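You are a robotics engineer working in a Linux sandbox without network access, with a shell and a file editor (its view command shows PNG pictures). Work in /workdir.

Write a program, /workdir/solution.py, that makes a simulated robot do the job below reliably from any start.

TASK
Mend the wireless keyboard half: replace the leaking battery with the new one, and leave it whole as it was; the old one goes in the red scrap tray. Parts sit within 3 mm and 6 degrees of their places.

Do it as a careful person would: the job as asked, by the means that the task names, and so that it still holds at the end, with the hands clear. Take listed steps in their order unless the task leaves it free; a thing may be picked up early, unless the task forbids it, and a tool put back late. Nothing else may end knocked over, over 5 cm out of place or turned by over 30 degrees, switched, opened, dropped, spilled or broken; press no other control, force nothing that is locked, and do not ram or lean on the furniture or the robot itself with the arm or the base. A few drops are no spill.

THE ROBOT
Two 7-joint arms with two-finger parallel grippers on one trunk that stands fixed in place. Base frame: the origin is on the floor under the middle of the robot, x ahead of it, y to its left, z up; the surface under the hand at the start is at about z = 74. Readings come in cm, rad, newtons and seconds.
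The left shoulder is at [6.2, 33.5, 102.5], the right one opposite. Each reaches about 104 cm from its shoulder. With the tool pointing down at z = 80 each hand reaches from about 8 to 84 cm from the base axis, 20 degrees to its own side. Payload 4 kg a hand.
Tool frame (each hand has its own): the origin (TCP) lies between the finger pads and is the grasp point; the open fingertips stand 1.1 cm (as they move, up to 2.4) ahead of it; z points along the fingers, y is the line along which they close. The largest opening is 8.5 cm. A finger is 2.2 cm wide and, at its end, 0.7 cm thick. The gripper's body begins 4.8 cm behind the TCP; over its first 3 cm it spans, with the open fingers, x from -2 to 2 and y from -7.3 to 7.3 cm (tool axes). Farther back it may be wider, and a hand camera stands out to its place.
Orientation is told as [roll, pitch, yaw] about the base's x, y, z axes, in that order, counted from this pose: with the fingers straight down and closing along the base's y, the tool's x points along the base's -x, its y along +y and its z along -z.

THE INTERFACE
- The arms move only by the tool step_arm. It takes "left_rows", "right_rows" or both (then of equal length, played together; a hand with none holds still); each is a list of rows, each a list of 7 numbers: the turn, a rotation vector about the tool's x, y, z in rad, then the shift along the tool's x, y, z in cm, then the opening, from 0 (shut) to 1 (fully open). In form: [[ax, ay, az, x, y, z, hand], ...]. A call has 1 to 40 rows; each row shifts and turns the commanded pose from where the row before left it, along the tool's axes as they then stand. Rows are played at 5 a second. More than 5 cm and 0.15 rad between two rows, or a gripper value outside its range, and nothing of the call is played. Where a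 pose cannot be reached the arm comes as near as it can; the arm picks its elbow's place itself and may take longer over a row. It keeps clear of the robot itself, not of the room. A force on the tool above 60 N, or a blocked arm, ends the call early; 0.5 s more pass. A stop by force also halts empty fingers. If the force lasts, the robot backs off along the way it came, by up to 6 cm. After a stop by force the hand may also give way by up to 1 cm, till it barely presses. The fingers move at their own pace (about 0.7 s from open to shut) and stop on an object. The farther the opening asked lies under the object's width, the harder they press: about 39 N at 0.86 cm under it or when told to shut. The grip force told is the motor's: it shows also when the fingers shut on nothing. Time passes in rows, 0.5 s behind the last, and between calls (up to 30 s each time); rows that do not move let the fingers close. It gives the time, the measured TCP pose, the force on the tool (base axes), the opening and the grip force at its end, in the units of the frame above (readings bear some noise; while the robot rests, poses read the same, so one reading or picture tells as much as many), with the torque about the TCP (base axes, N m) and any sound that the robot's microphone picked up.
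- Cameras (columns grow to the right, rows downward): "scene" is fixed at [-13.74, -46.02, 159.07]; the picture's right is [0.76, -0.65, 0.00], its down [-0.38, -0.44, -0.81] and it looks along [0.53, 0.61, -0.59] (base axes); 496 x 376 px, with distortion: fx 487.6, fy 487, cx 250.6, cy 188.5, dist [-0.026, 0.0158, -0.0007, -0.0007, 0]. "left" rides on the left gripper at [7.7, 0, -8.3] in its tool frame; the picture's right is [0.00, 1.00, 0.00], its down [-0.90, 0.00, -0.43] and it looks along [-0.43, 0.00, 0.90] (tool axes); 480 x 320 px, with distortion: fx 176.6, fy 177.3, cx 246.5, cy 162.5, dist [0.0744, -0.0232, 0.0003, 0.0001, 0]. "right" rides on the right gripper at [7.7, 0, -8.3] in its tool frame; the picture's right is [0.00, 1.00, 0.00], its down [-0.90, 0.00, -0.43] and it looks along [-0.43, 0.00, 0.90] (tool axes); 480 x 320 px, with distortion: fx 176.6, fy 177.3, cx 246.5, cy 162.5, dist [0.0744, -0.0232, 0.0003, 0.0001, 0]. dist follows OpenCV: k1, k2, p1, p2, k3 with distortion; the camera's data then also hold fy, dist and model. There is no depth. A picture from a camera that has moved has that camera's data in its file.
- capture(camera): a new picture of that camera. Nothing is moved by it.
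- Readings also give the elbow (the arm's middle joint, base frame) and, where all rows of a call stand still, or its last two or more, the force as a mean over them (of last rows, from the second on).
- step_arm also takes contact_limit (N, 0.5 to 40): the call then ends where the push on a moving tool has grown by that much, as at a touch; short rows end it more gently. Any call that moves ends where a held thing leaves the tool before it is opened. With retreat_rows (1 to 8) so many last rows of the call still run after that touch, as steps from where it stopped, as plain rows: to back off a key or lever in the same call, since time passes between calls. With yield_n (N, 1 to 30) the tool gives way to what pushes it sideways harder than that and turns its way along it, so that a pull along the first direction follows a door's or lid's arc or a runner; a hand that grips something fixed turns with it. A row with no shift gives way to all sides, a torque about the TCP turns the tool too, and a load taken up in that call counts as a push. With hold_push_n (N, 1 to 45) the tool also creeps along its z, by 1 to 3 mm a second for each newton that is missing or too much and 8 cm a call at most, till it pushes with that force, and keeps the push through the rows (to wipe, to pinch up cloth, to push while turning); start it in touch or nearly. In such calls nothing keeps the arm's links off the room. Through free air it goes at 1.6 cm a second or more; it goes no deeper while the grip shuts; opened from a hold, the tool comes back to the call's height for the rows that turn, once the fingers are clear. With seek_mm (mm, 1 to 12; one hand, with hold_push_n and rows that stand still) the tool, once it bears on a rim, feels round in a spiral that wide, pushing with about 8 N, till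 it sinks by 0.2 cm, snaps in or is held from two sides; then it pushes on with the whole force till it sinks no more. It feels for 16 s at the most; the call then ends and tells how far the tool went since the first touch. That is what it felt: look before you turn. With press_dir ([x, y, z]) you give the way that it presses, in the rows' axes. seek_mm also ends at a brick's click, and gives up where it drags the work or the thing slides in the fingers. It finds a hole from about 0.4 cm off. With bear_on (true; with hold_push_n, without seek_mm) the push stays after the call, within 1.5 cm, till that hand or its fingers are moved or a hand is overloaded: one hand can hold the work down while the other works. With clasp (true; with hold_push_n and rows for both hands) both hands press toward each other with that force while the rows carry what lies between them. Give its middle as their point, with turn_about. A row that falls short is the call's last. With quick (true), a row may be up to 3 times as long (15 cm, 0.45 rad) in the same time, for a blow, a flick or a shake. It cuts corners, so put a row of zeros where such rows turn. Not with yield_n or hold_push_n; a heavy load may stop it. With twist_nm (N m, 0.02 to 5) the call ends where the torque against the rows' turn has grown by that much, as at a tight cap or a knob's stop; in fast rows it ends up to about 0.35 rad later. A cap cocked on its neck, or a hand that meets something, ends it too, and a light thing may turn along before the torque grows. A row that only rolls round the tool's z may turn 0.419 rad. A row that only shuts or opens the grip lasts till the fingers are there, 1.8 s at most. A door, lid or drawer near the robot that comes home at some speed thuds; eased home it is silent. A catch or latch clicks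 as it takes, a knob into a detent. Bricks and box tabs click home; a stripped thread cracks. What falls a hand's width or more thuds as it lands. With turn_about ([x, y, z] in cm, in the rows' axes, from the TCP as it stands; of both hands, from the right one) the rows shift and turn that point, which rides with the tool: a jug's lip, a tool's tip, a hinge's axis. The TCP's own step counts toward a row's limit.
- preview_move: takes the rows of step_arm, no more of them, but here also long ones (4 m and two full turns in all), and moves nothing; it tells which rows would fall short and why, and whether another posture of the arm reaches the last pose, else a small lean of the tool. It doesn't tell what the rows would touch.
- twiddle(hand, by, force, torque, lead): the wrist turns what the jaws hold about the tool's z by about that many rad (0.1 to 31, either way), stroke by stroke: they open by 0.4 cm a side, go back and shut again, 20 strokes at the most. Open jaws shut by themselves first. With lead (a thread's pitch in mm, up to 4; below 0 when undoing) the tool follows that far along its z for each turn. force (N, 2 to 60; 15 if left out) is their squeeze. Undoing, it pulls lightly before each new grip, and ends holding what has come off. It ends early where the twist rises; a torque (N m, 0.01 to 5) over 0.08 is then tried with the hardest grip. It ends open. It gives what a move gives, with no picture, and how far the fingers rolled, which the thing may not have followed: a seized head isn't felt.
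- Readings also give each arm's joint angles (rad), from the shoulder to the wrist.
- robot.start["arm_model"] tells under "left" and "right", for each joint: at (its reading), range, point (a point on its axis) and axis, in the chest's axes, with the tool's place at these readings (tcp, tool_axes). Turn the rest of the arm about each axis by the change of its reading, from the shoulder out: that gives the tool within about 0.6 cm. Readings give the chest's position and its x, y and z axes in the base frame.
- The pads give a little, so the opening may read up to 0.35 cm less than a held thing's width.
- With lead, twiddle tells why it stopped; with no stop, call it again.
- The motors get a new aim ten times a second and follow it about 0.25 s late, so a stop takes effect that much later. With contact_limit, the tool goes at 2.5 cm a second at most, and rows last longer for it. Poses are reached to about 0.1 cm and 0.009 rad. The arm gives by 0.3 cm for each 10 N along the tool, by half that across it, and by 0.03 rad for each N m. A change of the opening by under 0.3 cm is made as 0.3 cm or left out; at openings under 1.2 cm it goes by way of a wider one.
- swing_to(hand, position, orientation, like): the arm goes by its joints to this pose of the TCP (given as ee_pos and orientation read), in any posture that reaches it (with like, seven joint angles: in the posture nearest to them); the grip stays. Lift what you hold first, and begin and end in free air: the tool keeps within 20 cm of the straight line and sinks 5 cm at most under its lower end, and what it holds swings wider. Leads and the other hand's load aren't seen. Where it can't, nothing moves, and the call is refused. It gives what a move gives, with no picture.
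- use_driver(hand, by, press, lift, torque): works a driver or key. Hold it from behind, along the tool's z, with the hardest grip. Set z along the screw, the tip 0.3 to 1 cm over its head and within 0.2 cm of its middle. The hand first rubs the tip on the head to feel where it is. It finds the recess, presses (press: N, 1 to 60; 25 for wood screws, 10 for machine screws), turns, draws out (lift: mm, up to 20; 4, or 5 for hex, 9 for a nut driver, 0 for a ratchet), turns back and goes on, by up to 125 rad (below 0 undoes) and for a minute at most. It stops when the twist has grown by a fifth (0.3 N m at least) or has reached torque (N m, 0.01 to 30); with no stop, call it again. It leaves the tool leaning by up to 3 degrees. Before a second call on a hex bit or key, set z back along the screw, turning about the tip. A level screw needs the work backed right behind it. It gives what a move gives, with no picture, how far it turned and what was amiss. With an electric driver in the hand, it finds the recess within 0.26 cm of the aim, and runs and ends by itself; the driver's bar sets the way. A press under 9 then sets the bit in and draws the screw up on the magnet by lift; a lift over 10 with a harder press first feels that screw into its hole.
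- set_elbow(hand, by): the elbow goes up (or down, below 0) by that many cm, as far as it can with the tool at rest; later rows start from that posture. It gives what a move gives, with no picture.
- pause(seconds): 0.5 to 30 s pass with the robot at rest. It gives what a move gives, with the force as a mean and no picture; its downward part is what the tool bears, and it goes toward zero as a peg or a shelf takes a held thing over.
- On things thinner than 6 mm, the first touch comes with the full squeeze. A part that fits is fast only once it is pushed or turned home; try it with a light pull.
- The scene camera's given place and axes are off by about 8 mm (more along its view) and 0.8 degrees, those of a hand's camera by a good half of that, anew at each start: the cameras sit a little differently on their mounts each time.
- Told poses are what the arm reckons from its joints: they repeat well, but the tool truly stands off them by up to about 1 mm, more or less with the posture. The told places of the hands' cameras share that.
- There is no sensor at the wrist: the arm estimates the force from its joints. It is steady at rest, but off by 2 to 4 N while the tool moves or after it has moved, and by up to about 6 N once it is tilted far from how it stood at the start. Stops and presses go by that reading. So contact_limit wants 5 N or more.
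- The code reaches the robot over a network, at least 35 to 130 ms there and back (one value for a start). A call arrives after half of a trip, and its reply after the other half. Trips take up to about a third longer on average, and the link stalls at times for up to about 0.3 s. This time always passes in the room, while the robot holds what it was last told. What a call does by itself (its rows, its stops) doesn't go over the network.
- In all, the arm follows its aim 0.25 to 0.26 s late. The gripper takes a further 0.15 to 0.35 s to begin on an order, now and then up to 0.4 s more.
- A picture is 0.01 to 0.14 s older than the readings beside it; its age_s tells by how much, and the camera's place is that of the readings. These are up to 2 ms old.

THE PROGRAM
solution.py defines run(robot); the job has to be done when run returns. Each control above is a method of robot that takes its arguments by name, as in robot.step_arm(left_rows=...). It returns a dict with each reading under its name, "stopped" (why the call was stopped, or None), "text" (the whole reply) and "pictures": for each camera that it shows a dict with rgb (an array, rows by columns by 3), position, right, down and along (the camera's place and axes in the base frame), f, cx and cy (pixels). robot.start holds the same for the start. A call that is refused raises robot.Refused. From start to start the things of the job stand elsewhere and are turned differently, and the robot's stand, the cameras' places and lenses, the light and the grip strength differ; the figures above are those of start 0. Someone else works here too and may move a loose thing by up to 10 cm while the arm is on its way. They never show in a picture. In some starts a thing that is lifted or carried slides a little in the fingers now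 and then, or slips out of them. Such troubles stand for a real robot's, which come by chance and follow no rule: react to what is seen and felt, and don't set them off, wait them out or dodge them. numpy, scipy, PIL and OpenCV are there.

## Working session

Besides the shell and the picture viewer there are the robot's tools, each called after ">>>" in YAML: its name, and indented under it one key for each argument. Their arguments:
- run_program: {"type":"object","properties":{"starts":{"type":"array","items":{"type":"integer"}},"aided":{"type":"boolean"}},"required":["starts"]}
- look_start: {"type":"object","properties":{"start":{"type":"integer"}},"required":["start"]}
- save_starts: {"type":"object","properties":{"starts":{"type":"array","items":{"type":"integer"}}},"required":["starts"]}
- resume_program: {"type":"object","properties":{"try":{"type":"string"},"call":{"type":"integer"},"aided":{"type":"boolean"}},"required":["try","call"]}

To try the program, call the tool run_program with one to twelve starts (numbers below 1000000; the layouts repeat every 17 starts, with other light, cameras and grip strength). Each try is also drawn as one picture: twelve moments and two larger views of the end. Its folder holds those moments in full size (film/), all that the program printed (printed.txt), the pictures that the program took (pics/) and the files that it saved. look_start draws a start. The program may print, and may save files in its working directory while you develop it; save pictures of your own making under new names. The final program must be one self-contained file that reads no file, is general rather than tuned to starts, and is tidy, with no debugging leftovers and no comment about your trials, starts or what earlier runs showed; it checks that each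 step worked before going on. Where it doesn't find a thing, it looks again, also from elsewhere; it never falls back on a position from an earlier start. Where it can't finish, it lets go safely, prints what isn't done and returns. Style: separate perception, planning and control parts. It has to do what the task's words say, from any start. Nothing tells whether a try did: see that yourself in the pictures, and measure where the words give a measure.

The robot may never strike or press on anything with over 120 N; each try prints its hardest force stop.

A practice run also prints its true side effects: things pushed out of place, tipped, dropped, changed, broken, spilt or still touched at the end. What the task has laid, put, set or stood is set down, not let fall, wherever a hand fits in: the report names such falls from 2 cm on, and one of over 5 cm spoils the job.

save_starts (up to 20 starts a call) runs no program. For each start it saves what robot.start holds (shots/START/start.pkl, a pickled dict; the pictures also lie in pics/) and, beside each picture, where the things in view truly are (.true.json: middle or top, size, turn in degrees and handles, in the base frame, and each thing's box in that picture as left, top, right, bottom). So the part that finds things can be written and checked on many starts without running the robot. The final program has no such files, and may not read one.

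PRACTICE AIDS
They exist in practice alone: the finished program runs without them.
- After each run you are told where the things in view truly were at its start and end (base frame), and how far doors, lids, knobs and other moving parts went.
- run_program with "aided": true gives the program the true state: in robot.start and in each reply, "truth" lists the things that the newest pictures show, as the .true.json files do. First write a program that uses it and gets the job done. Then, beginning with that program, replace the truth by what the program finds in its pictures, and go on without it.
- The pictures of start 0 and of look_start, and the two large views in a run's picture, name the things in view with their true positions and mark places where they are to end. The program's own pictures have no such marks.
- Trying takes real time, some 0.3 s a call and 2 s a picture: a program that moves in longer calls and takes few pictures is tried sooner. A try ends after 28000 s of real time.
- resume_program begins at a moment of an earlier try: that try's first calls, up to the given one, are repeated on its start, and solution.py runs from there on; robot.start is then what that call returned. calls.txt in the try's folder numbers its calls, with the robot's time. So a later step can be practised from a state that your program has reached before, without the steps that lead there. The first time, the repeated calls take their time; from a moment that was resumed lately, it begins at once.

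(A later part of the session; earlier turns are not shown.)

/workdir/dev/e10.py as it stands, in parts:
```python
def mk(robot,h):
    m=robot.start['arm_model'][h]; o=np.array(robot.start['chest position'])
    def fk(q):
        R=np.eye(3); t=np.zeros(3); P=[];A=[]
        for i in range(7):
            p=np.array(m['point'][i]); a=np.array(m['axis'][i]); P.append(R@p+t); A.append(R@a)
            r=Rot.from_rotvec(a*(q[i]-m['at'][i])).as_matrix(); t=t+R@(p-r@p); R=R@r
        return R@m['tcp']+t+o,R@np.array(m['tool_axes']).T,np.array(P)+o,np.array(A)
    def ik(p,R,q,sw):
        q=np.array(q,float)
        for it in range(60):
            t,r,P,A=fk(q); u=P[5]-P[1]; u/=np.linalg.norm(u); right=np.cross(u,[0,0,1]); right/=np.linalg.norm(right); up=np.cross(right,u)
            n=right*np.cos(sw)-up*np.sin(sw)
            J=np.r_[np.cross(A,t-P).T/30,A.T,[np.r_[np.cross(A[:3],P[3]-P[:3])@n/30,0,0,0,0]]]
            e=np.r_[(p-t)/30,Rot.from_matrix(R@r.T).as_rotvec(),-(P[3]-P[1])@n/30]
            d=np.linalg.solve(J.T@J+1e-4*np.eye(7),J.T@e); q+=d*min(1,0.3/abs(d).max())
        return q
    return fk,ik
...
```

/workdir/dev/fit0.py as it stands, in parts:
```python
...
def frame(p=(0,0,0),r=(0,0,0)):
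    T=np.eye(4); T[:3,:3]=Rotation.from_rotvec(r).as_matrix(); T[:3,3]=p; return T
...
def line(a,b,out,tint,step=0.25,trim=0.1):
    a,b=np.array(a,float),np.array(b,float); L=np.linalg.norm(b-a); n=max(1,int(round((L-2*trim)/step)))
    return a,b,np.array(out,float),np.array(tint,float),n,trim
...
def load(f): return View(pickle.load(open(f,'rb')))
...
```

View /workdir/dev/m.png

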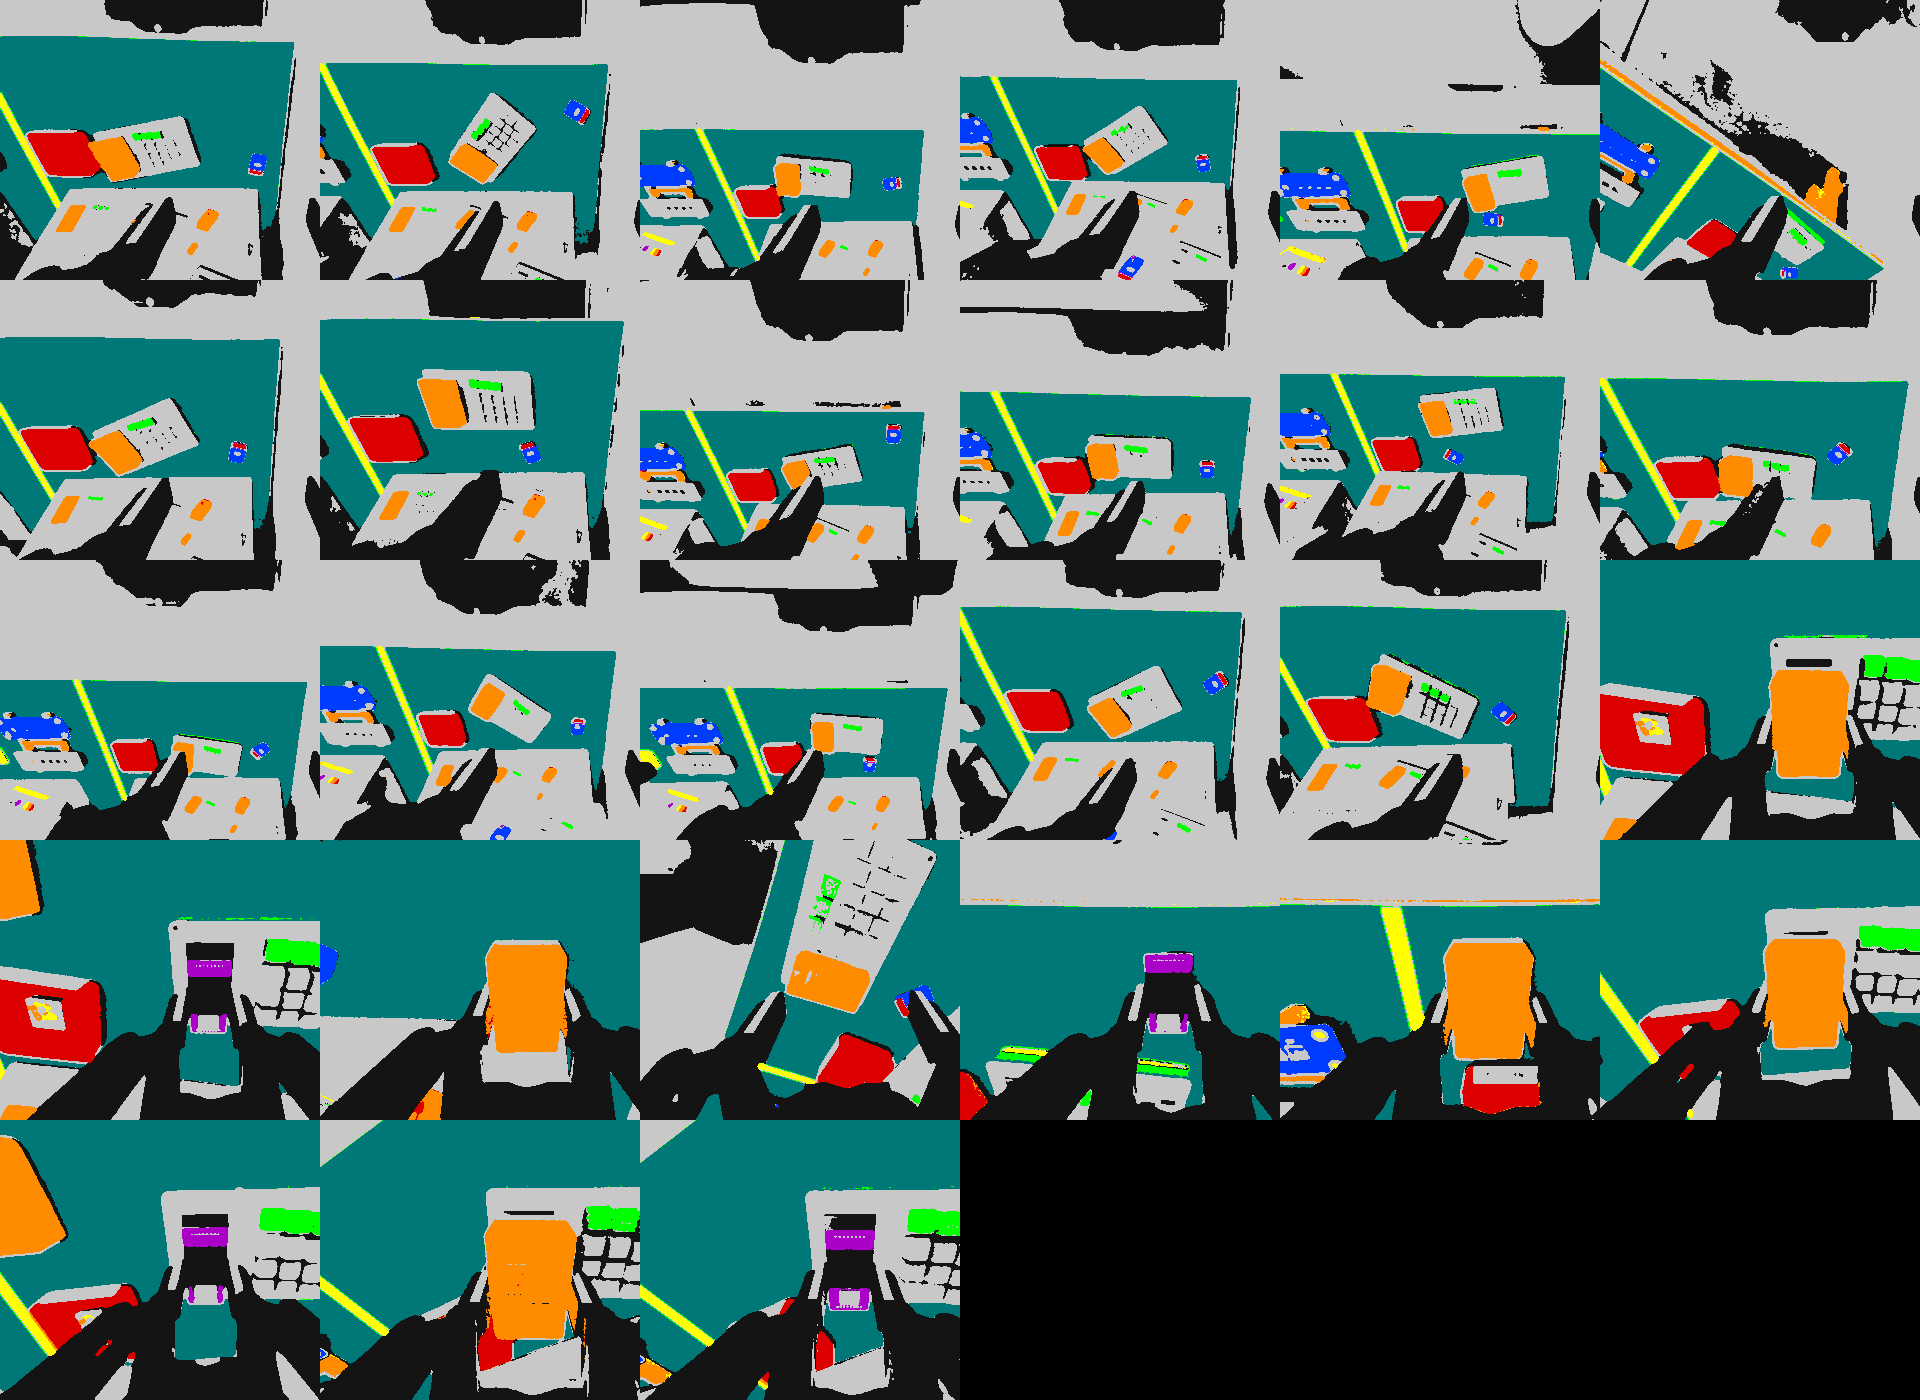

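```bash
cd /workdir/dev/src; cat > 10_geometry.py <<'E'
"""Replace the leaking battery of a wireless keyboard half.

One arm does the job under its own hand camera: guard off, controller board off,
old battery into the scrap tray, new battery in, board and guard back till they click.

Parts of this file: geometry, shapes, perception, planning, control, the job.
Lengths are in cm, angles in rad, and a pose is a 4 x 4 matrix.
"""
import itertools
from dataclasses import dataclass
from typing import NamedTuple

import cv2
import numpy as np
from numpy.linalg import inv, norm
from scipy.optimize import least_squares
from scipy.spatial.transform import Rotation


class Setback(Exception):
    """A step went wrong in a way that another attempt may mend."""


class Unfinished(Exception):
    """The job cannot be carried on."""


# =============================================================================
# Geometry
# =============================================================================

UP = np.array([0.0, 0.0, 1.0])
FINGERS_DOWN = np.diag([-1.0, 1.0, -1.0, 1.0])


def pose(position=(0, 0, 0), turn=(0, 0, 0)):
    """A pose from a position and a rotation vector, or a stack from stacks of them."""
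    position, turn = np.broadcast_arrays(position, turn)
    result = np.zeros(position.shape[:-1] + (4, 4))
    result[..., :3, :3] = Rotation.from_rotvec(np.array(turn, float)).as_matrix()
    result[..., :3, 3] = position
    result[..., 3, 3] = 1
    return result


def yawed(angle):
    return pose(turn=(0, 0, angle))


def raised(place, by):
    return pose((0, 0, by)) @ place


def apply(place, points):
    return np.asarray(points) @ place[:3, :3].T + place[:3, 3]


def offset(origin, place):
    """Shift and rotation vector of one pose in the axes of another, as six numbers."""
    relative = inv(origin) @ place
    return np.r_[relative[:3, 3], Rotation.from_matrix(relative[:3, :3]).as_rotvec()]


def near(first, second, distance, angle):
    apart = offset(first, second)
    return norm(apart[:3]) < distance and norm(apart[3:]) < angle


def wrapped(angle):
    return (angle + np.pi) % (2 * np.pi) - np.pi


def lean_and_yaw(place):
    """Split an orientation into a yaw followed by a lean about a level axis."""
    axis = np.cross(UP, place[:3, 2])
    lean = axis * np.arctan2(norm(axis), place[2, 2]) / max(norm(axis), 1e-9)
    upright = pose(turn=-lean) @ place
    return lean, np.arctan2(upright[1, 0], upright[0, 0])


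def block(x0, x1, y0, y1, z0, z1):
    """A box as its lowest and its highest corner."""
    return np.sort([[x0, y0, z0], [x1, y1, z1]], axis=0).astype(np.float32)


def block_points(box, spacing):
    """A grid of points through a box, corners included."""
    axes = [np.linspace(low, high, 2 + int((high - low) / spacing)) for low, high in box.T]
    return np.stack(np.meshgrid(*axes), axis=-1).reshape(-1, 3)


def block_distance(box, points):
    """Distance of points from a box, below zero inside it."""
    beyond = np.maximum(box[0] - points, points - box[1])
    return norm(np.maximum(beyond, 0), axis=-1) + np.minimum(beyond.max(axis=-1), 0)


def cast(boxes, places, eye, rays):
    """Where rays first meet boxes at each of many places: distance (inf if never), x and y there."""
    back = inv(places).astype(np.float32)
    origin = (back[:, :3, :3] @ eye.astype(np.float32) + back[:, :3, 3])[:, :, None]
    heading = back[:, :3, :3] @ rays.T.astype(np.float32)
    slowness = 1 / np.where(heading == 0, np.float32(1e-9), heading)
    distance = np.full((len(places), len(rays)), np.inf, np.float32)
    for low, high in boxes:
        first, second = (low[:, None] - origin) * slowness, (high[:, None] - origin) * slowness
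        enter, leave = np.minimum(first, second).max(axis=1), np.maximum(first, second).min(axis=1)
        distance = np.where((0 < enter) & (enter < leave) & (enter < distance), enter, distance)
    met = origin[:, :2] + heading[:, :2] * np.minimum(distance, 1e3)[:, None]
    return distance, met[:, 0], met[:, 1]


E
cat > 20_shapes.py <<'E'
# =============================================================================
# Shapes: what the things and the hand look like
# =============================================================================
# A thing's origin is the middle of its foot. Its y points to the battery's red
# end, the board's chip and the keyboard's red mark.

MAT, ORANGE, RED, BLUE, PURPLE, GREEN, YELLOW, LIGHT, DARK = (1 << bit for bit in range(9))

# Kinds of edge: a colour step, a thin stripe, and a rim that shows only as silhouette.
STEP, STRIPE, RIM = range(3)

# Weights of red, green and blue that make a feature brighter than what lies round it.
PALE, BLACK = (1, 0, 0), (-0.6, -0.3, -0.1)
ORANGE_TINT, RED_TINT, BLUE_TINT, PURPLE_TINT = (1, -0.3, -0.7), (1, -0.7, -0.3), (-0.3, -0.7, 1), (0.4, -1, 0.6)


class Patch(NamedTuple):
    """An area of a thing as seen from above; later patches cover earlier ones."""
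    area: tuple
    colours: int
    tolerated: int
    least_share: float
    weight: float = 1.0


@dataclass(frozen=True, eq=False)
class Shape:
    name: str
    size: tuple
    boxes: list
    patches: list
    cues: tuple              # colours at which a search for it begins
    edges: np.ndarray        # rows of point, outward direction, tint and kind
    seat: float = 0.0        # height of its foot when it sits in the keyboard
    grip: float = 0.0        # height of the fingertips over its foot when it is held
    symmetry: int = 1
    clicks: bool = False


def outline(x0, x1, y0, y1, z, tint, kind=STEP, sides="WESN", spacing=0.2, trim=0.2):
    """Edge samples along the sides of a rectangle (W, E at x0, x1; S, N at y0, y1)."""
    def along(low, high):
        count = max(1, round((high - low - 2 * trim) / spacing))
        return low + trim + (np.arange(count) + 0.5) / count * (high - low - 2 * trim)

    samples = {"W": [(x0, y, z, -1, 0) for y in along(y0, y1)],
               "E": [(x1, y, z, 1, 0) for y in along(y0, y1)],
               "S": [(x, y0, z, 0, -1) for x in along(x0, x1)],
               "N": [(x, y1, z, 0, 1) for x in along(x0, x1)]}
    return [(*sample, 0, *tint, kind) for side in sides for sample in samples[side]]


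def stripe(half_length, y, z, tint):
    """Edge samples of a thin stripe across a thing, and of its two ends."""
    return (outline(-half_length, half_length, y, y, z, tint, STRIPE, "N")
            + outline(-half_length, half_length, y, y, z, tint, STEP, "WE"))


def dot(x, y, z, radius, tint):
    ways = [(np.cos(angle), np.sin(angle)) for angle in np.arange(10) * np.pi / 5]
    return [(x + radius * dx, y + radius * dy, z, dx, dy, 0, *tint, STEP) for dx, dy in ways]


SEAT_X = 5.6
TRAY_FLOOR = 0.4
TRAY_HALF_WIDTH = 4.1

KEYBOARD = Shape(
    "keyboard", (17.6, 10.4, 3.1),
    boxes=[block(-8.8, 8.8, -5.2, 5.2, 0, 1.7), block(-8, 1.35, -2.4, 4.2, 1.7, 3.1),
           block(-4.2, 1.35, -4.3, -2.4, 1.7, 3.1),
           block(4.25, 6.95, -3.3, -2.7, 1.7, 3), block(4.25, 6.95, 2.7, 3.3, 1.7, 3)],
    patches=[Patch((-9, 9, -6, 6), LIGHT, DARK | GREEN | YELLOW | ORANGE, 0.45),
             Patch((-4.3, 1.4, -4.4, -2.3), GREEN, LIGHT | DARK | MAT, 0.05, 2),
             Patch((3.7, 7.5, -3.5, 3.5), DARK | ORANGE | PURPLE | BLUE | RED | YELLOW, LIGHT, 0.2, 2)],
    cues=(GREEN, LIGHT),
    edges=np.vstack([outline(-8.81, 8.81, -5.21, 5.21, 1.7, PALE, spacing=0.4, trim=0.9)]
                    + [dot(x, y, 1.71, 0.2, BLACK) for x in (-8.3, 8.3) for y in (-4.7, 4.7)]))

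GUARD = Shape(
    "guard", (4.6, 7.8, 2.8),
    boxes=[block(-2.3, 2.3, -3.9, 3.9, 0, 2.75)],
    patches=[Patch((-3, 3, -4, 4), ORANGE, RED, 0.7)],
    cues=(ORANGE,),
    edges=np.vstack([outline(-2.25, 2.25, -3.85, 3.85, 2.75, ORANGE_TINT, RIM, spacing=0.4, trim=0.5)]
                    + [stripe(1.4, 0.7 * slot, 2.8, BLACK) for slot in range(-3, 4)]),
    seat=1.7, grip=0.95, symmetry=2, clicks=True)

BOARD = Shape(
    "controller board", (3.0, 6.6, 1.35),
    boxes=[block(-1.5, 1.5, -3.3, 3.3, 0.5, 0.66), block(-1.5, 1.5, -2.2, 0.8, 0.66, 1.35)],
    patches=[Patch((-2, 2, -4, 0), PURPLE, LIGHT | BLUE, 0.25, 3),
             Patch((-2, 2, 0, 4), PURPLE, LIGHT | BLUE | DARK, 0.15, 3),
             Patch((-2, 2, -2.21, 0.81), DARK, LIGHT, 0.0),
             Patch((-0.72, 0.72, 1.23, 2.67), LIGHT, 0, 0.5, 2)],
    cues=(PURPLE,),
    edges=np.vstack([outline(-1.5, 1.5, -3.3, -2.2, 0.66, PURPLE_TINT, RIM, "WES"),
                     outline(-1.5, 1.5, 0.8, 3.3, 0.66, PURPLE_TINT, RIM, "WEN"),
                     outline(-0.72, 0.72, 1.23, 2.67, 0.7, PALE, spacing=0.15),
                     stripe(1.0, -3.0, 0.68, PALE), stripe(1.0, 3.0, 0.68, PALE)]),
    seat=2.6, grip=0.33, clicks=True)

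RED_END = outline(-1.5, 1.5, 1.3, 2.2, 1.1, RED_TINT, RIM, "WEN") + outline(-1.5, 1.5, 1.3, 2.2, 1.1, RED_TINT, STEP, "S")

NEW_BATTERY = Shape(
    "new battery", (3.0, 4.4, 1.1),
    boxes=[block(-1.5, 1.5, -2.2, 2.2, 0, 1.1)],
    patches=[Patch((-2, 2, -3, 1.3), BLUE, 0, 0.55),
             Patch((-2, 2, 1.3, 3), RED, PURPLE | BLUE | DARK | LIGHT, 0.2, 2),
             Patch((-0.9, 0.9, -0.5, 0.5), BLUE | LIGHT, 0, 0.7)],
    cues=(BLUE,),
    edges=np.vstack([outline(-1.5, 1.5, -2.2, 1.3, 1.1, BLUE_TINT, RIM, "WES"), RED_END,
                     outline(-0.8, 0.75, -0.47, 0.47, 1.1, PALE, sides="SN")]),
    seat=1.7, grip=0.38)

OLD_BATTERY = Shape(
    "leaking battery", (3.0, 4.4, 1.1),
    boxes=NEW_BATTERY.boxes,
    patches=[Patch((-2, 2, -3, 1.3), LIGHT | ORANGE | YELLOW, DARK, 0.4),
             Patch((-2, 2, 1.3, 3), RED, DARK | LIGHT, 0.2, 2),
             Patch((-1.3, 1.3, -2.1, 0.5), ORANGE | YELLOW, LIGHT, 0.15, 2)],
    cues=(YELLOW | ORANGE, RED),
    edges=np.array(RED_END),
    seat=1.7, grip=0.38)

TRAY = Shape(
    "scrap tray", (9.0, 9.0, 2.4),
    boxes=[block(-4.5, 4.5, -4.5, 4.5, 0, TRAY_FLOOR)]
    + [block(side * TRAY_HALF_WIDTH, side * 4.5, -4.5, 4.5, 0, 2.4) for side in (-1, 1)]
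    + [block(-4.5, 4.5, side * TRAY_HALF_WIDTH, side * 4.5, 0, 2.4) for side in (-1, 1)],
    patches=[Patch((-5, 5, -5, 5), RED, DARK | LIGHT, 0.55)],
    cues=(RED,),
    edges=np.array(outline(-4.5, 4.5, -4.5, 4.5, 2.4, RED_TINT, RIM, spacing=0.5, trim=1.0)),
    symmetry=4)

PARTS = (GUARD, BOARD, OLD_BATTERY, NEW_BATTERY)

FULL_OPENING = 8.5
PAD_HALF_WIDTH = 1.1


def fingertip(width):
    """How far the fingertips stand ahead of the TCP at this opening."""
    return np.sqrt(5.75 ** 2 - (width / 2 - 0.55) ** 2) - 3.3


def finger_boxes(width):
    """Fingertips, pads and linkage in the tool's axes."""
    tip, inner, pad = fingertip(width), width / 2, PAD_HALF_WIDTH
    return [box for side in (-1, 1) for box in (
        block(-pad, pad, side * inner, side * (inner + 0.7), tip - 0.6, tip),
        block(-pad, pad, side * inner, side * (inner + 1.4), tip - 3.75, tip - 0.6),
        block(-0.8, 0.8, side * inner, side * (inner + 2.2), tip - 3.75, tip - 2.4),
        block(-2, 2, side * (inner - 0.3), side * (inner + 3.2), -4.8, tip - 3.6),
        block(-2, 2, side * inner, side * (6.2 + 0.15 * width), -9, -3),
        block(-3.7, 3.7, 0, side * 3.7, -9, -6))]


def wrist_boxes():
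    """Hand camera, the housings behind it and the wrist, in the tool's axes."""
    return [block(0, 9.8, -1.4, 1.4, -11.4, -7.8), block(0, 8.1, -4.5, 4.5, -17, -13.5),
            block(-5.4, 0, -1.7, 1.7, -12, -8.5), block(-3.5, 3.5, -3.5, 3.5, -26, -9),
            block(-5.5, 5.5, -5.5, 5.5, -35, -24)]


E
cat > 30_perception.py <<'E'
# =============================================================================
# Perception
# =============================================================================

TOLD_LEVEL = 74.0        # the table's height as the robot's description gives it
LEAFLET_SLOPE = 0.72     # the leaflets lean back by this much for each cm of height
CELL_WIDTH = 52.0        # from the wall to the yellow line

# Colour, lowest and highest hue, least saturation.
HUES = ((RED, 335, 370, 0.28), (ORANGE, 10, 38, 0.25), (YELLOW, 38, 75, 0.25), (GREEN, 95, 158, 0.1),
        (MAT, 158, 205, 0.15), (BLUE, 208, 245, 0.28), (PURPLE, 248, 310, 0.2))

# How far a pose may be off: shifts along and turns about the thing's own axes.
LYING = np.array([1, 1, 0.02, 0.004, 0.004, 0.3])
STANDING = np.array([1, 1, 0.3, 0.01, 0.01, 0.3])
ANYHOW = np.array([1, 1, 1, 0.15, 0.15, 0.3])


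def white_balance(rgb):
    """Gains that make the palest fifth of a picture grey."""
    pixels = cv2.blur(rgb, (5, 5)).reshape(-1, 3).astype(float)
    pixels = pixels[pixels.max(axis=1) < 245]
    paleness = pixels.min(axis=1)
    white = np.median(pixels[paleness >= np.percentile(paleness, 80)], axis=0)
    return (white.mean() / white).astype(np.float32)


class Picture:
    """One picture with its camera's geometry and a colour class for each pixel."""

    def __init__(self, data, gains, mount=np.eye(4), hand=None):
        self.told = pose(data["position"])
        self.told[:3, :3] = Rotation.from_matrix(np.transpose([data["right"], data["down"], data["along"]])).as_matrix()
        self.mount = mount   # the camera's true pose in the axes of its told one
        self.hand = [] if hand is None else [hand]
        self.lens = np.array([[data["f"], 0, data["cx"]], [0, data.get("fy", data["f"]), data["cy"]], [0, 0, 1]])
        self.distortion = np.array(data.get("dist", np.zeros(5)), float)
        rgb = cv2.GaussianBlur(np.float32(data["rgb"]), (0, 0), 0.6) * gains
        self.rgb = rgb / np.float32(np.percentile(rgb.max(axis=2), 70))
        hue, saturation, value = cv2.split(cv2.cvtColor(self.rgb, cv2.COLOR_RGB2HSV))
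        self.colours = np.where(value < 0.55, DARK, LIGHT)
        for colour, low, high, least in HUES:
            self.colours[((hue - low) % 360 < high - low) & (saturation > least) & (saturation * value > 0.08)] = colour
        self.extent = np.array(value.shape[::-1])

    @property
    def camera(self):
        return self.told @ self.mount

    @property
    def eye(self):
        return self.camera[:3, 3]

    def project(self, points):
        local = apply(inv(self.camera), points)
        x, y = np.moveaxis(local[..., :2] / np.maximum(local[..., 2:], 1e-2), -1, 0)
        k1, k2, p1, p2, k3 = self.distortion
        r2 = np.minimum(x * x + y * y, 3.5)
        radial = 1 + r2 * (k1 + r2 * (k2 + r2 * k3)) + np.clip(2 * p1 * y + 2 * p2 * x, -0.1, 0.1)
        return np.stack([x * radial + p2 * r2, y * radial + p1 * r2], axis=-1) @ self.lens[:2, :2] + self.lens[:2, 2]

    def rays(self, pixels):
        flat = cv2.undistortPoints(np.array(pixels, float).reshape(-1, 1, 2), self.lens, self.distortion)[:, 0]
        rays = np.c_[flat, np.ones(len(flat))] @ self.camera[:3, :3].T
        return rays / norm(rays, axis=1, keepdims=True)

    def shows(self, pixels, border=0):
        return ((pixels >= border) & (pixels <= self.extent - 1 - border)).all(axis=-1)

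    def colours_at(self, pixels):
        """The colour class of each pixel, 0 outside the picture."""
        column, row = np.moveaxis(np.clip(np.rint(pixels), 0, self.extent - 1).astype(int), -1, 0)
        return self.colours[row, column] * self.shows(pixels)

    def free_sight(self, rays, solids):
        """How far each ray gets before the hand or one of the solids stops it."""
        reach = np.full(len(rays), 1e3)
        for place, boxes in solids + self.hand:
            reach = np.minimum(reach, cast(boxes, place[None], self.eye, rays)[0][0])
        return reach


class Bench:
    """The mat with the wall at its left end and the leaflets leaning at its back.

    Its frame lies in the front corner at the wall: x runs to the back, y into the wall.
    """
    PITCH = 0.4

    def __init__(self, pictures, level):
        self.level = level
        self.grid = np.stack(np.meshgrid(np.arange(5, 125, self.PITCH), np.arange(-95, 95, self.PITCH), [level],
                                         indexing="ij"), axis=-1)[:, :, 0]
        self.bare = np.zeros(self.grid.shape[:2], bool)
        for picture in pictures:
            self.add(picture)
        mat = self.grid[self.bare]
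        if len(mat) * self.PITCH ** 2 < 400:
            raise Setback("the mat is not in view")
        turn = yawed(max(np.radians(np.arange(-75, 75, 0.5)), key=lambda angle: self._straightness(mat, angle)))
        local = apply(inv(turn), mat)
        self.frame = turn @ pose((np.percentile(local[:, 0], 0.2), np.percentile(local[:, 1], 99.8), level))
        local = apply(inv(self.frame), mat)
        lanes = [local[abs(local[:, 1] + share * CELL_WIDTH) < 0.5, 0] for share in np.linspace(0.25, 0.8, 29)]
        self.depth = np.percentile([lane.max(initial=0) for lane in lanes], 65)
        if self.depth < KEYBOARD.size[0]:
            raise Setback("too little of the mat is in view")

    @staticmethod
    def _straightness(mat, angle):
        """How much of the mat lines the front and the left edge if the bench is turned so."""
        x, y, _ = apply(yawed(-angle), mat).T
        front, left = np.percentile(x, 0.1), np.percentile(y, 99.9)
        return (front > 12) * (np.sum(x < front + 1.5) + np.sum(y > left - 1.5))

    def add(self, picture):
        """Note where this picture shows bare mat."""
        seen = picture.colours_at(picture.project(self.grid)) == MAT
        self.bare |= cv2.morphologyEx(np.uint8(seen), cv2.MORPH_OPEN, np.ones((3, 3))) > 0

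    def is_bare(self, points):
        """Whether bare mat was ever seen under these points."""
        cell = np.rint((points[..., :2] - self.grid[0, 0, :2]) / self.PITCH).astype(int)
        return self.bare[tuple(np.moveaxis(np.clip(cell, 0, np.array(self.bare.shape) - 1), -1, 0))]

    def holds(self, point):
        x, y, _ = apply(inv(self.frame), point)
        return -2 < x < self.depth + 2 and -CELL_WIDTH - 25 < y < 1

    def room(self, points):
        """Distance of points from the wall and the leaflets."""
        x, y, z = np.moveaxis(apply(inv(self.frame), points), -1, 0)
        return np.minimum(-y, (self.depth + LEAFLET_SLOPE * z - x) / np.hypot(1, LEAFLET_SLOPE))

    def over(self, along, height):
        """A point over the middle line of the mat; along is 0 at the wall, 1 at the yellow line."""
        return apply(self.frame, (self.depth / 2, -along * CELL_WIDTH, height))


class Window:
    """A grid of pixels round a point, against which poses of a shape are scored by colour."""

    def __init__(self, picture, shape, centre, radius, solids):
        self.shape, self.eye = shape, picture.eye
        rim = [(radius * np.cos(angle), radius * np.sin(angle), z)
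               for angle in np.arange(12) * np.pi / 6 for z in (0, shape.size[2])]
        rim = np.clip(picture.project(centre + rim), -0.3 * picture.extent, 1.3 * picture.extent)
        axes = np.linspace(rim.min(axis=0), rim.max(axis=0), 44).T
        pixels = np.rint(np.stack(np.meshgrid(*axes), axis=-1).reshape(-1, 2))
        self.rays = picture.rays(pixels)
        self.sight = picture.free_sight(self.rays, solids) * picture.shows(pixels)
        colours = picture.colours_at(pixels)
        self.right = np.array([colours & patch.colours > 0 for patch in shape.patches])
        self.wrong = np.array([colours & (patch.colours | patch.tolerated) == 0 for patch in shape.patches])
        weights = np.array([[patch.weight] for patch in shape.patches])
        self.gain = np.vstack([self.right * weights - self.wrong, np.zeros(len(pixels))])

    def _paint(self, places):
        """The patch that each pixel would show (-1 for none), and the pixels that the shape covers."""
        distance, x, y = cast(self.shape.boxes, places, self.eye, self.rays)
        shown = np.full(distance.shape, -1)
        visible = distance < self.sight + 0.15
        for number, patch in enumerate(self.shape.patches):
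            x0, x1, y0, y1 = patch.area
            shown[visible & (x0 <= x) & (x <= x1) & (y0 <= y) & (y <= y1)] = number
        return shown, np.isfinite(distance)

    def scores(self, places):
        return self.gain[self._paint(places)[0], np.arange(len(self.rays))].sum(axis=1)

    def verdict(self, place):
        """How well the picture bears a pose out: None if it is hidden, 0 if refuted, up to 1."""
        (shown,), (covered,) = self._paint(place[None])
        if np.sum(shown >= 0) < max(30, 0.4 * covered.sum()):
            return None
        inside = shown == np.arange(len(self.right))[:, None]
        total, right, wrong = inside.sum(axis=1), (inside & self.right).sum(axis=1), (inside & self.wrong).sum(axis=1)
        wanting = (total > 15) & (right < total * [patch.least_share for patch in self.shape.patches])
        if wanting.any() or wrong.sum() > 0.22 * total.sum():
            return 0.0
        return (right.sum() - wrong.sum()) / total.sum()

    def climb(self, places, freedom, scales):
        """Evolve poses toward the best score. Height varies along the line of sight."""
        random = np.random.default_rng(0)
        for scale in scales:
            best = places[np.argsort(-self.scores(places), kind="stable")[:8]]
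            parents = np.repeat(best, 10, axis=0)
            change = random.normal(size=(len(parents), 6)) * freedom * scale
            children = parents @ pose(change[:, :3] * (1, 1, 0), change[:, 3:] * (2, 2, 1))
            sight = self.eye - children[:, :3, 3]
            children[:, :3, 3] += sight / sight[:, 2:] * change[:, 2:3]
            places = np.concatenate([best, children])
        return places[np.argmax(self.scores(places))]


def match_edges(picture, edges, place, radius):
    """Seek each edge sample along its normal: the pixels found, the normals and their trust."""
    points, outward = apply(place, edges[:, :3]), edges[:, 3:6] @ place[:3, :3].T
    pixels = picture.project(points)
    along = picture.project(points + 0.05 * np.cross(place[:3, 2], outward)) - pixels
    along /= norm(along, axis=1, keepdims=True) + 1e-12
    normal = np.c_[-along[:, 1], along[:, 0]]
    steps = np.arange(-radius - 2, radius + 2.1, 0.5)
    profile = 0
    for aside in (-0.8, 0, 0.8):
        probes = np.float32((pixels + aside * along)[:, None] + steps[:, None] * normal[:, None])
        colours = cv2.remap(picture.rgb, probes, None, cv2.INTER_CUBIC, borderMode=cv2.BORDER_REPLICATE)
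        profile = profile + (colours * edges[:, None, 6:9]).sum(axis=2) / 3
    taps = np.lib.stride_tricks.sliding_window_view(profile, 7, axis=1)
    response = np.where(edges[:, 9:] == STRIPE, taps @ (-0.5, 0, 0.25, 0.5, 0.25, 0, -0.5),
                        taps @ (0, 0.4, 0.6, 0, -0.6, -0.4, 0))
    before, at, after, steps = response[:, :-2], response[:, 1:-1], response[:, 2:], steps[4:-4]
    merit = at * (at >= before) * (at >= after) * np.exp(-(steps / radius) ** 2)
    best = np.arange(len(edges)), merit.argmax(axis=1)
    bend = np.minimum(before[best] - 2 * at[best] + after[best], -1e-9)
    shift = steps[best[1]] + np.clip(0.25 * (before[best] - after[best]) / bend, -0.25, 0.25)
    return pixels + shift[:, None] * normal, normal, (merit[best] > 0.015) * np.minimum(at[best] / 0.12, 1)


def fit_edges(picture, shape, start, freedom, solids, expected=None):
    """Refine a pose to a fraction of a pixel; freedom tells how far it may be from the expected one."""
    place, expected = start, start if expected is None else expected
    points = apply(place, shape.edges[:, :3] + (0, 0, 0.06))
    outward = shape.edges[:, 3:6] @ place[:3, :3].T
    sight = points - picture.eye
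    usable = (shape.edges[:, 9] != RIM) | ((sight * outward).sum(axis=1) > 0)
    usable &= picture.shows(picture.project(points), border=5)
    for side in (-0.15, 0.15):
        rays = sight + side * outward
        length = norm(rays, axis=1)
        usable &= picture.free_sight(rays / length[:, None], solids + [(place, shape.boxes)]) > length - 0.15
    edges = shape.edges[usable]
    if len(edges) < 8:
        return place
    nudges = pose(1e-3 * np.eye(6)[:, :3], 1e-3 * np.eye(6)[:, 3:])
    for radius in (6, 4, 2, 1.5) if shape is KEYBOARD else (3, 2, 1.5):
        found, normal, trust = match_edges(picture, edges, place, radius)

        def misses(candidate):
            apart = ((picture.project(apply(candidate, edges[:, :3])) - found) * normal).sum(axis=1)
            return np.r_[apart, 0.4 * offset(expected, candidate) / freedom]

        for _ in range(4):
            miss = misses(place)
            slope = np.array([misses(place @ nudge) - miss for nudge in nudges]).T / 1e-3
            weight = np.r_[trust / (1 + (miss[:-6] / (0.25 * radius)) ** 2), np.ones(6)]
            change = -np.linalg.solve(slope.T @ (slope * weight[:, None]), slope.T @ (miss * weight))
            place = place @ pose(change[:3], change[3:])
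    return place


def follow(picture, shape, expected, freedom, solids):
    """Fit a thing near where it is expected: its pose and the verdict on that."""
    window = Window(picture, shape, expected[:3, 3], norm(shape.size[:2]) / 2 + 0.8, solids)
    if window.verdict(expected) is None:
        return expected, None
    rough = window.climb(expected[None], freedom, (0.5, 0.35, 0.25, 0.15, 0.1, 0.06))
    place = fit_edges(picture, shape, rough, freedom, solids, expected)
    return place, window.verdict(place)


def cue_points(picture, shape, bench):
    """Points on the bench under blobs of the thing's colours and of no more than its size."""
    found = []
    for cue in shape.cues:
        mask = cv2.morphologyEx(np.uint8(picture.colours & cue > 0), cv2.MORPH_OPEN, np.ones((2, 2)))
        _, _, stats, centres = cv2.connectedComponentsWithStats(mask)
        for blob in np.flatnonzero(stats[1:, cv2.CC_STAT_AREA] >= 10) + 1:
            ray = picture.rays(centres[blob])[0]
            distance = (bench.level + 0.8 * shape.size[2] - picture.eye[2]) / min(ray[2], -0.05)
            point = np.r_[(picture.eye + distance * ray)[:2], bench.level]
            area = stats[blob, cv2.CC_STAT_AREA] * (distance / picture.lens[0, 0]) ** 2 * (ray @ picture.camera[:3, 2]) ** 3
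            if bench.holds(point) and 0.01 < area / (shape.size[0] * shape.size[1]) < 2.5:
                found.append((area, point))
    return [point for _, point in sorted(found, key=lambda entry: -entry[0])[:6]]


def search(picture, shape, bench, freedom, solids):
    """Seek a thing anywhere on the bench: its pose, or None."""
    random = np.random.default_rng(0)
    best, best_verdict = None, 0.0
    for point in cue_points(picture, shape, bench):
        window = Window(picture, shape, point, 0.85 * norm(shape.size[:2]), solids)
        guesses = (pose(point, random.uniform(-np.pi, np.pi, (400, 1)) * UP)
                   @ pose(random.uniform(-0.42, 0.42, (400, 3)) * shape.size * (1, 1, 0)))
        rough = window.climb(guesses, freedom, (1, 1, 0.7, 0.7, 0.5))
        turned = [window.climb((rough @ yawed(quarter * np.pi / 2))[None], freedom, (0.7, 0.5, 0.3, 0.2))
                  for quarter in range(4 // shape.symmetry)]
        place, verdict = follow(picture, shape, turned[np.argmax(window.scores(np.array(turned)))], freedom, solids)
        if verdict and verdict > best_verdict and bench.holds(place[:3, 3]):
            best, best_verdict = place, verdict
    return best


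def calibrate(pictures, sightings):
    """Find the camera's true mount from the keyboard's apparent poses in several pictures.

    Returns the mount and the keyboard's pose, which also gives the height of the table.
    """
    relative = [inv(picture.camera) @ sighting for picture, sighting in zip(pictures, sightings)]

    def unpack(x):
        return pose(x[:3], x[3:6]), sightings[0] @ pose(x[6:9], x[9:])

    def scatter(x):
        mount, keyboard = unpack(x)
        return np.array([offset(keyboard, picture.told @ mount @ seen) for picture, seen in zip(pictures, relative)])

    def misses(x):
        keyboard = unpack(x)[1]
        return np.r_[(scatter(x) / (0.03, 0.03, 0.06, 0.006, 0.006, 0.002)).ravel(), x[:3] / 0.8, x[3:6] / 0.015,
                     keyboard[:2, 2] / 0.003, (keyboard[2, 3] - TOLD_LEVEL) / 0.15]

    solution = least_squares(misses, np.zeros(12)).x
    if norm(scatter(solution)[:, :3], axis=1).max() > 0.3:
        raise Setback("the views of the keyboard do not agree")
    return unpack(solution)


class World:
    """What is known of the bench and of where the things are."""

    def __init__(self, bench):
        self.bench = bench
        self.places = {}
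        self.seated = [OLD_BATTERY, BOARD, GUARD]   # parts in the keyboard, lowest first
        self.tumbled = set()                        # parts that may lie askew or on other things

    def solids(self, *without):
        return [(place, shape.boxes) for shape, place in self.places.items() if shape not in without]

    def seat(self, part):
        return self.places[KEYBOARD] @ pose((SEAT_X, 0, part.seat))

    def record(self, shape, place):
        """Note a pose; of a symmetric thing's equal poses, the one nearest to its last."""
        if shape in self.places:
            twins = [place @ yawed(2 * np.pi * turn / shape.symmetry) for turn in range(shape.symmetry)]
            place = min(twins, key=lambda twin: norm(offset(self.places[shape], twin)[3:]))
        self.places[shape] = place
        if shape is KEYBOARD:
            self.places.update({part: self.seat(part) for part in self.seated})

    def levelled(self, place, height=0.0):
        return pose((*place[:2, 3], self.bench.level + height), lean_and_yaw(place)[1] * UP)

    def locate(self, picture, shape):
        """Find a thing in a picture, where it was or anywhere else, and note its pose."""
        solids = self.solids(shape)
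        loose = shape in self.tumbled
        place = None
        if shape in self.places:
            expected = self.places[shape]
            freedom = ANYHOW if loose else STANDING if shape is KEYBOARD else LYING
            fitted, verdict = follow(picture, shape, self.levelled(expected) if shape is KEYBOARD else expected,
                                     freedom, solids)
            if verdict and near(expected, fitted, 0.7, 0.3):
                place = fitted
        if place is None:
            if shape is KEYBOARD:
                solids = self.solids(shape, *self.seated)
            place = search(picture, shape, self.bench, ANYHOW if loose else LYING, solids)
        if place is not None:
            self.record(shape, place)
        return place is not None

    def review(self, picture, *without):
        """Seek again whatever this picture shows to be gone from its place."""
        self.bench.add(picture)
        for shape in [shape for shape in self.places if shape not in (*without, *self.seated)]:
            place = self.places[shape]
            window = Window(picture, shape, place[:3, 3], norm(shape.size[:2]) / 2, self.solids(shape))
            if window.verdict(place) == 0:
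                self.locate(picture, shape)


E
cd /workdir; cat > dev/t1.py <<'E'
import pickle,json,time,glob,sys
exec(''.join(open(f).read() for f in sorted(glob.glob('/workdir/dev/src/[123]*.py'))))
np.set_printoptions(precision=2,suppress=True,linewidth=200)
N={'wireless keyboard half':KEYBOARD,'new battery':NEW_BATTERY,'red scrap tray':TRAY}
for s in range(17):
    d=pickle.load(open(f'shots/{s}/start.pkl','rb')); T={}
    for c in ['left','right','scene']:
        for t in json.load(open(f'shots/{s}/pics/000_{c}.true.json'))['things']:
            if 'centre' in t: T[t['name']]=t
    t0=time.time()
    P={c:Picture(p,white_balance(p['rgb']),hand=None if c=='scene' else (pose(d[c+'_ee_pos'])@FINGERS_DOWN,finger_boxes(8.5))) for c,p in d['pictures'].items()}
    b=Bench(P.values(),74); w=World(b); out=[]
    for n,sh in N.items():
        if w.locate(P['left'],sh):
            t=T[n]; o=offset(pose([*t['centre'][:2],74],np.radians(t['yaw'])*UP),w.places[sh]); out.append(np.r_[o[:2],np.degrees(o[5])].round(1))
        else: out.append(None)
    print(s,b.frame[:2,3],round(np.degrees(lean_and_yaw(b.frame)[1]),1),round(b.depth,1),*out,round(time.time()-t0,1))
E
python3 dev/t1.py
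```

```text
0 [35.  48.2] 0.0 29.6 [ 0.5 -0.4 -0.6] [ 0.5 -0.   0. ] [  0.8  -0.4 179.4] 1.7
1 [34.5  49.98] -0.5 29.6 [0.4 0.1 0.5] [0.2 0.1 0.9] [   0.4    0.6 -178.7] 3.3
2 [41.  48.6] 0.0 29.6 [ 0.1  0.4 -0. ] [ 0.6 -0.1 -0. ] [   0.6    0.9 -179.1] 2.8
3 [34.63 54.14] 0.5 27.8 [-0.1 -0.5 -0.1] [-0.1  0.6  0.5] [  -0.1   -0.6 -179.9] 3.4
4 [25. 49.] 0.0 28.4 [-0.  -0.2 -0.7] [-0.5  0.2  1.3] [ -0.7  -0.1 179.9] 3.8
5 [88.4 17.6] -45.0 28.6 [-0.1 -0.4 -0.7] [-0.1 -0.3  0.4] None 3.4
6 [38.9  47.67] 0.5 29.5 [ 0.8 -0.4  0.2] [-0.8 -0.2  0.3] [ 1.7  0.3 90.9] 3.1
7 [24.26 52.45] 0.5 30.1 [ 0.1 -0.8  0.6] [0.1 0.6 0.6] [   0.8   -0.4 -179.1] 2.5
8 [39.8  49.24] 0.5 29.0 [-0.2 -0.3  0.4] [0.1 0.4 0.1] [  -0.3   -0.6 -179.1] 3.9
9 [29.35 53.54] 0.5 27.4 [ 0.2  0.4 -0.4] [-0.5 -0.5 -1. ] [ -0.4  -0.1 179.7] 2.9
10 [40.6 54.2] 0.0 28.4 [0.  0.  0.2] [-0.  0.  1.] [-0.2 -0.  90.8] 3.3
11 [35.4 49.4] 0.0 27.2 [-0.1 -0.3 -0.7] [0.  0.3 0.3] [-0.3 -0.3 90.9] 3.1
12 [44.89 60.34] 0.5 29.6 [ 0.1 -0.6 -0.1] [ 0.5 -0.3  1.9] [-0.7 -0.7 -0.4] 3.3
13 [35.  59.8] 0.0 28.8 [ 0.7 -0.3 -1. ] [-0.6  0.5 -0.9] [  0.4  -0.8 179.7] 2.8
14 [34.47 48.4 ] -0.5 29.1 [ 0.2 -0.7  0.5] [-0.2  1.  -0.1] [ -0.4  -0.9 -89.8] 3.3
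15 [35.43 48.04] -0.5 29.8 [ 0.6 -0.7 -0.3] [-0.6 -0.6 -0.3] [   1.1   -0.1 -179.6] 3.1
16 [34.71 49.55] 0.5 28.4 [ 0.1 -0.6 -0.1] [-0.5 -0.3 -0.6] [  -0.3   -0.6 -179.4] 2.6
```

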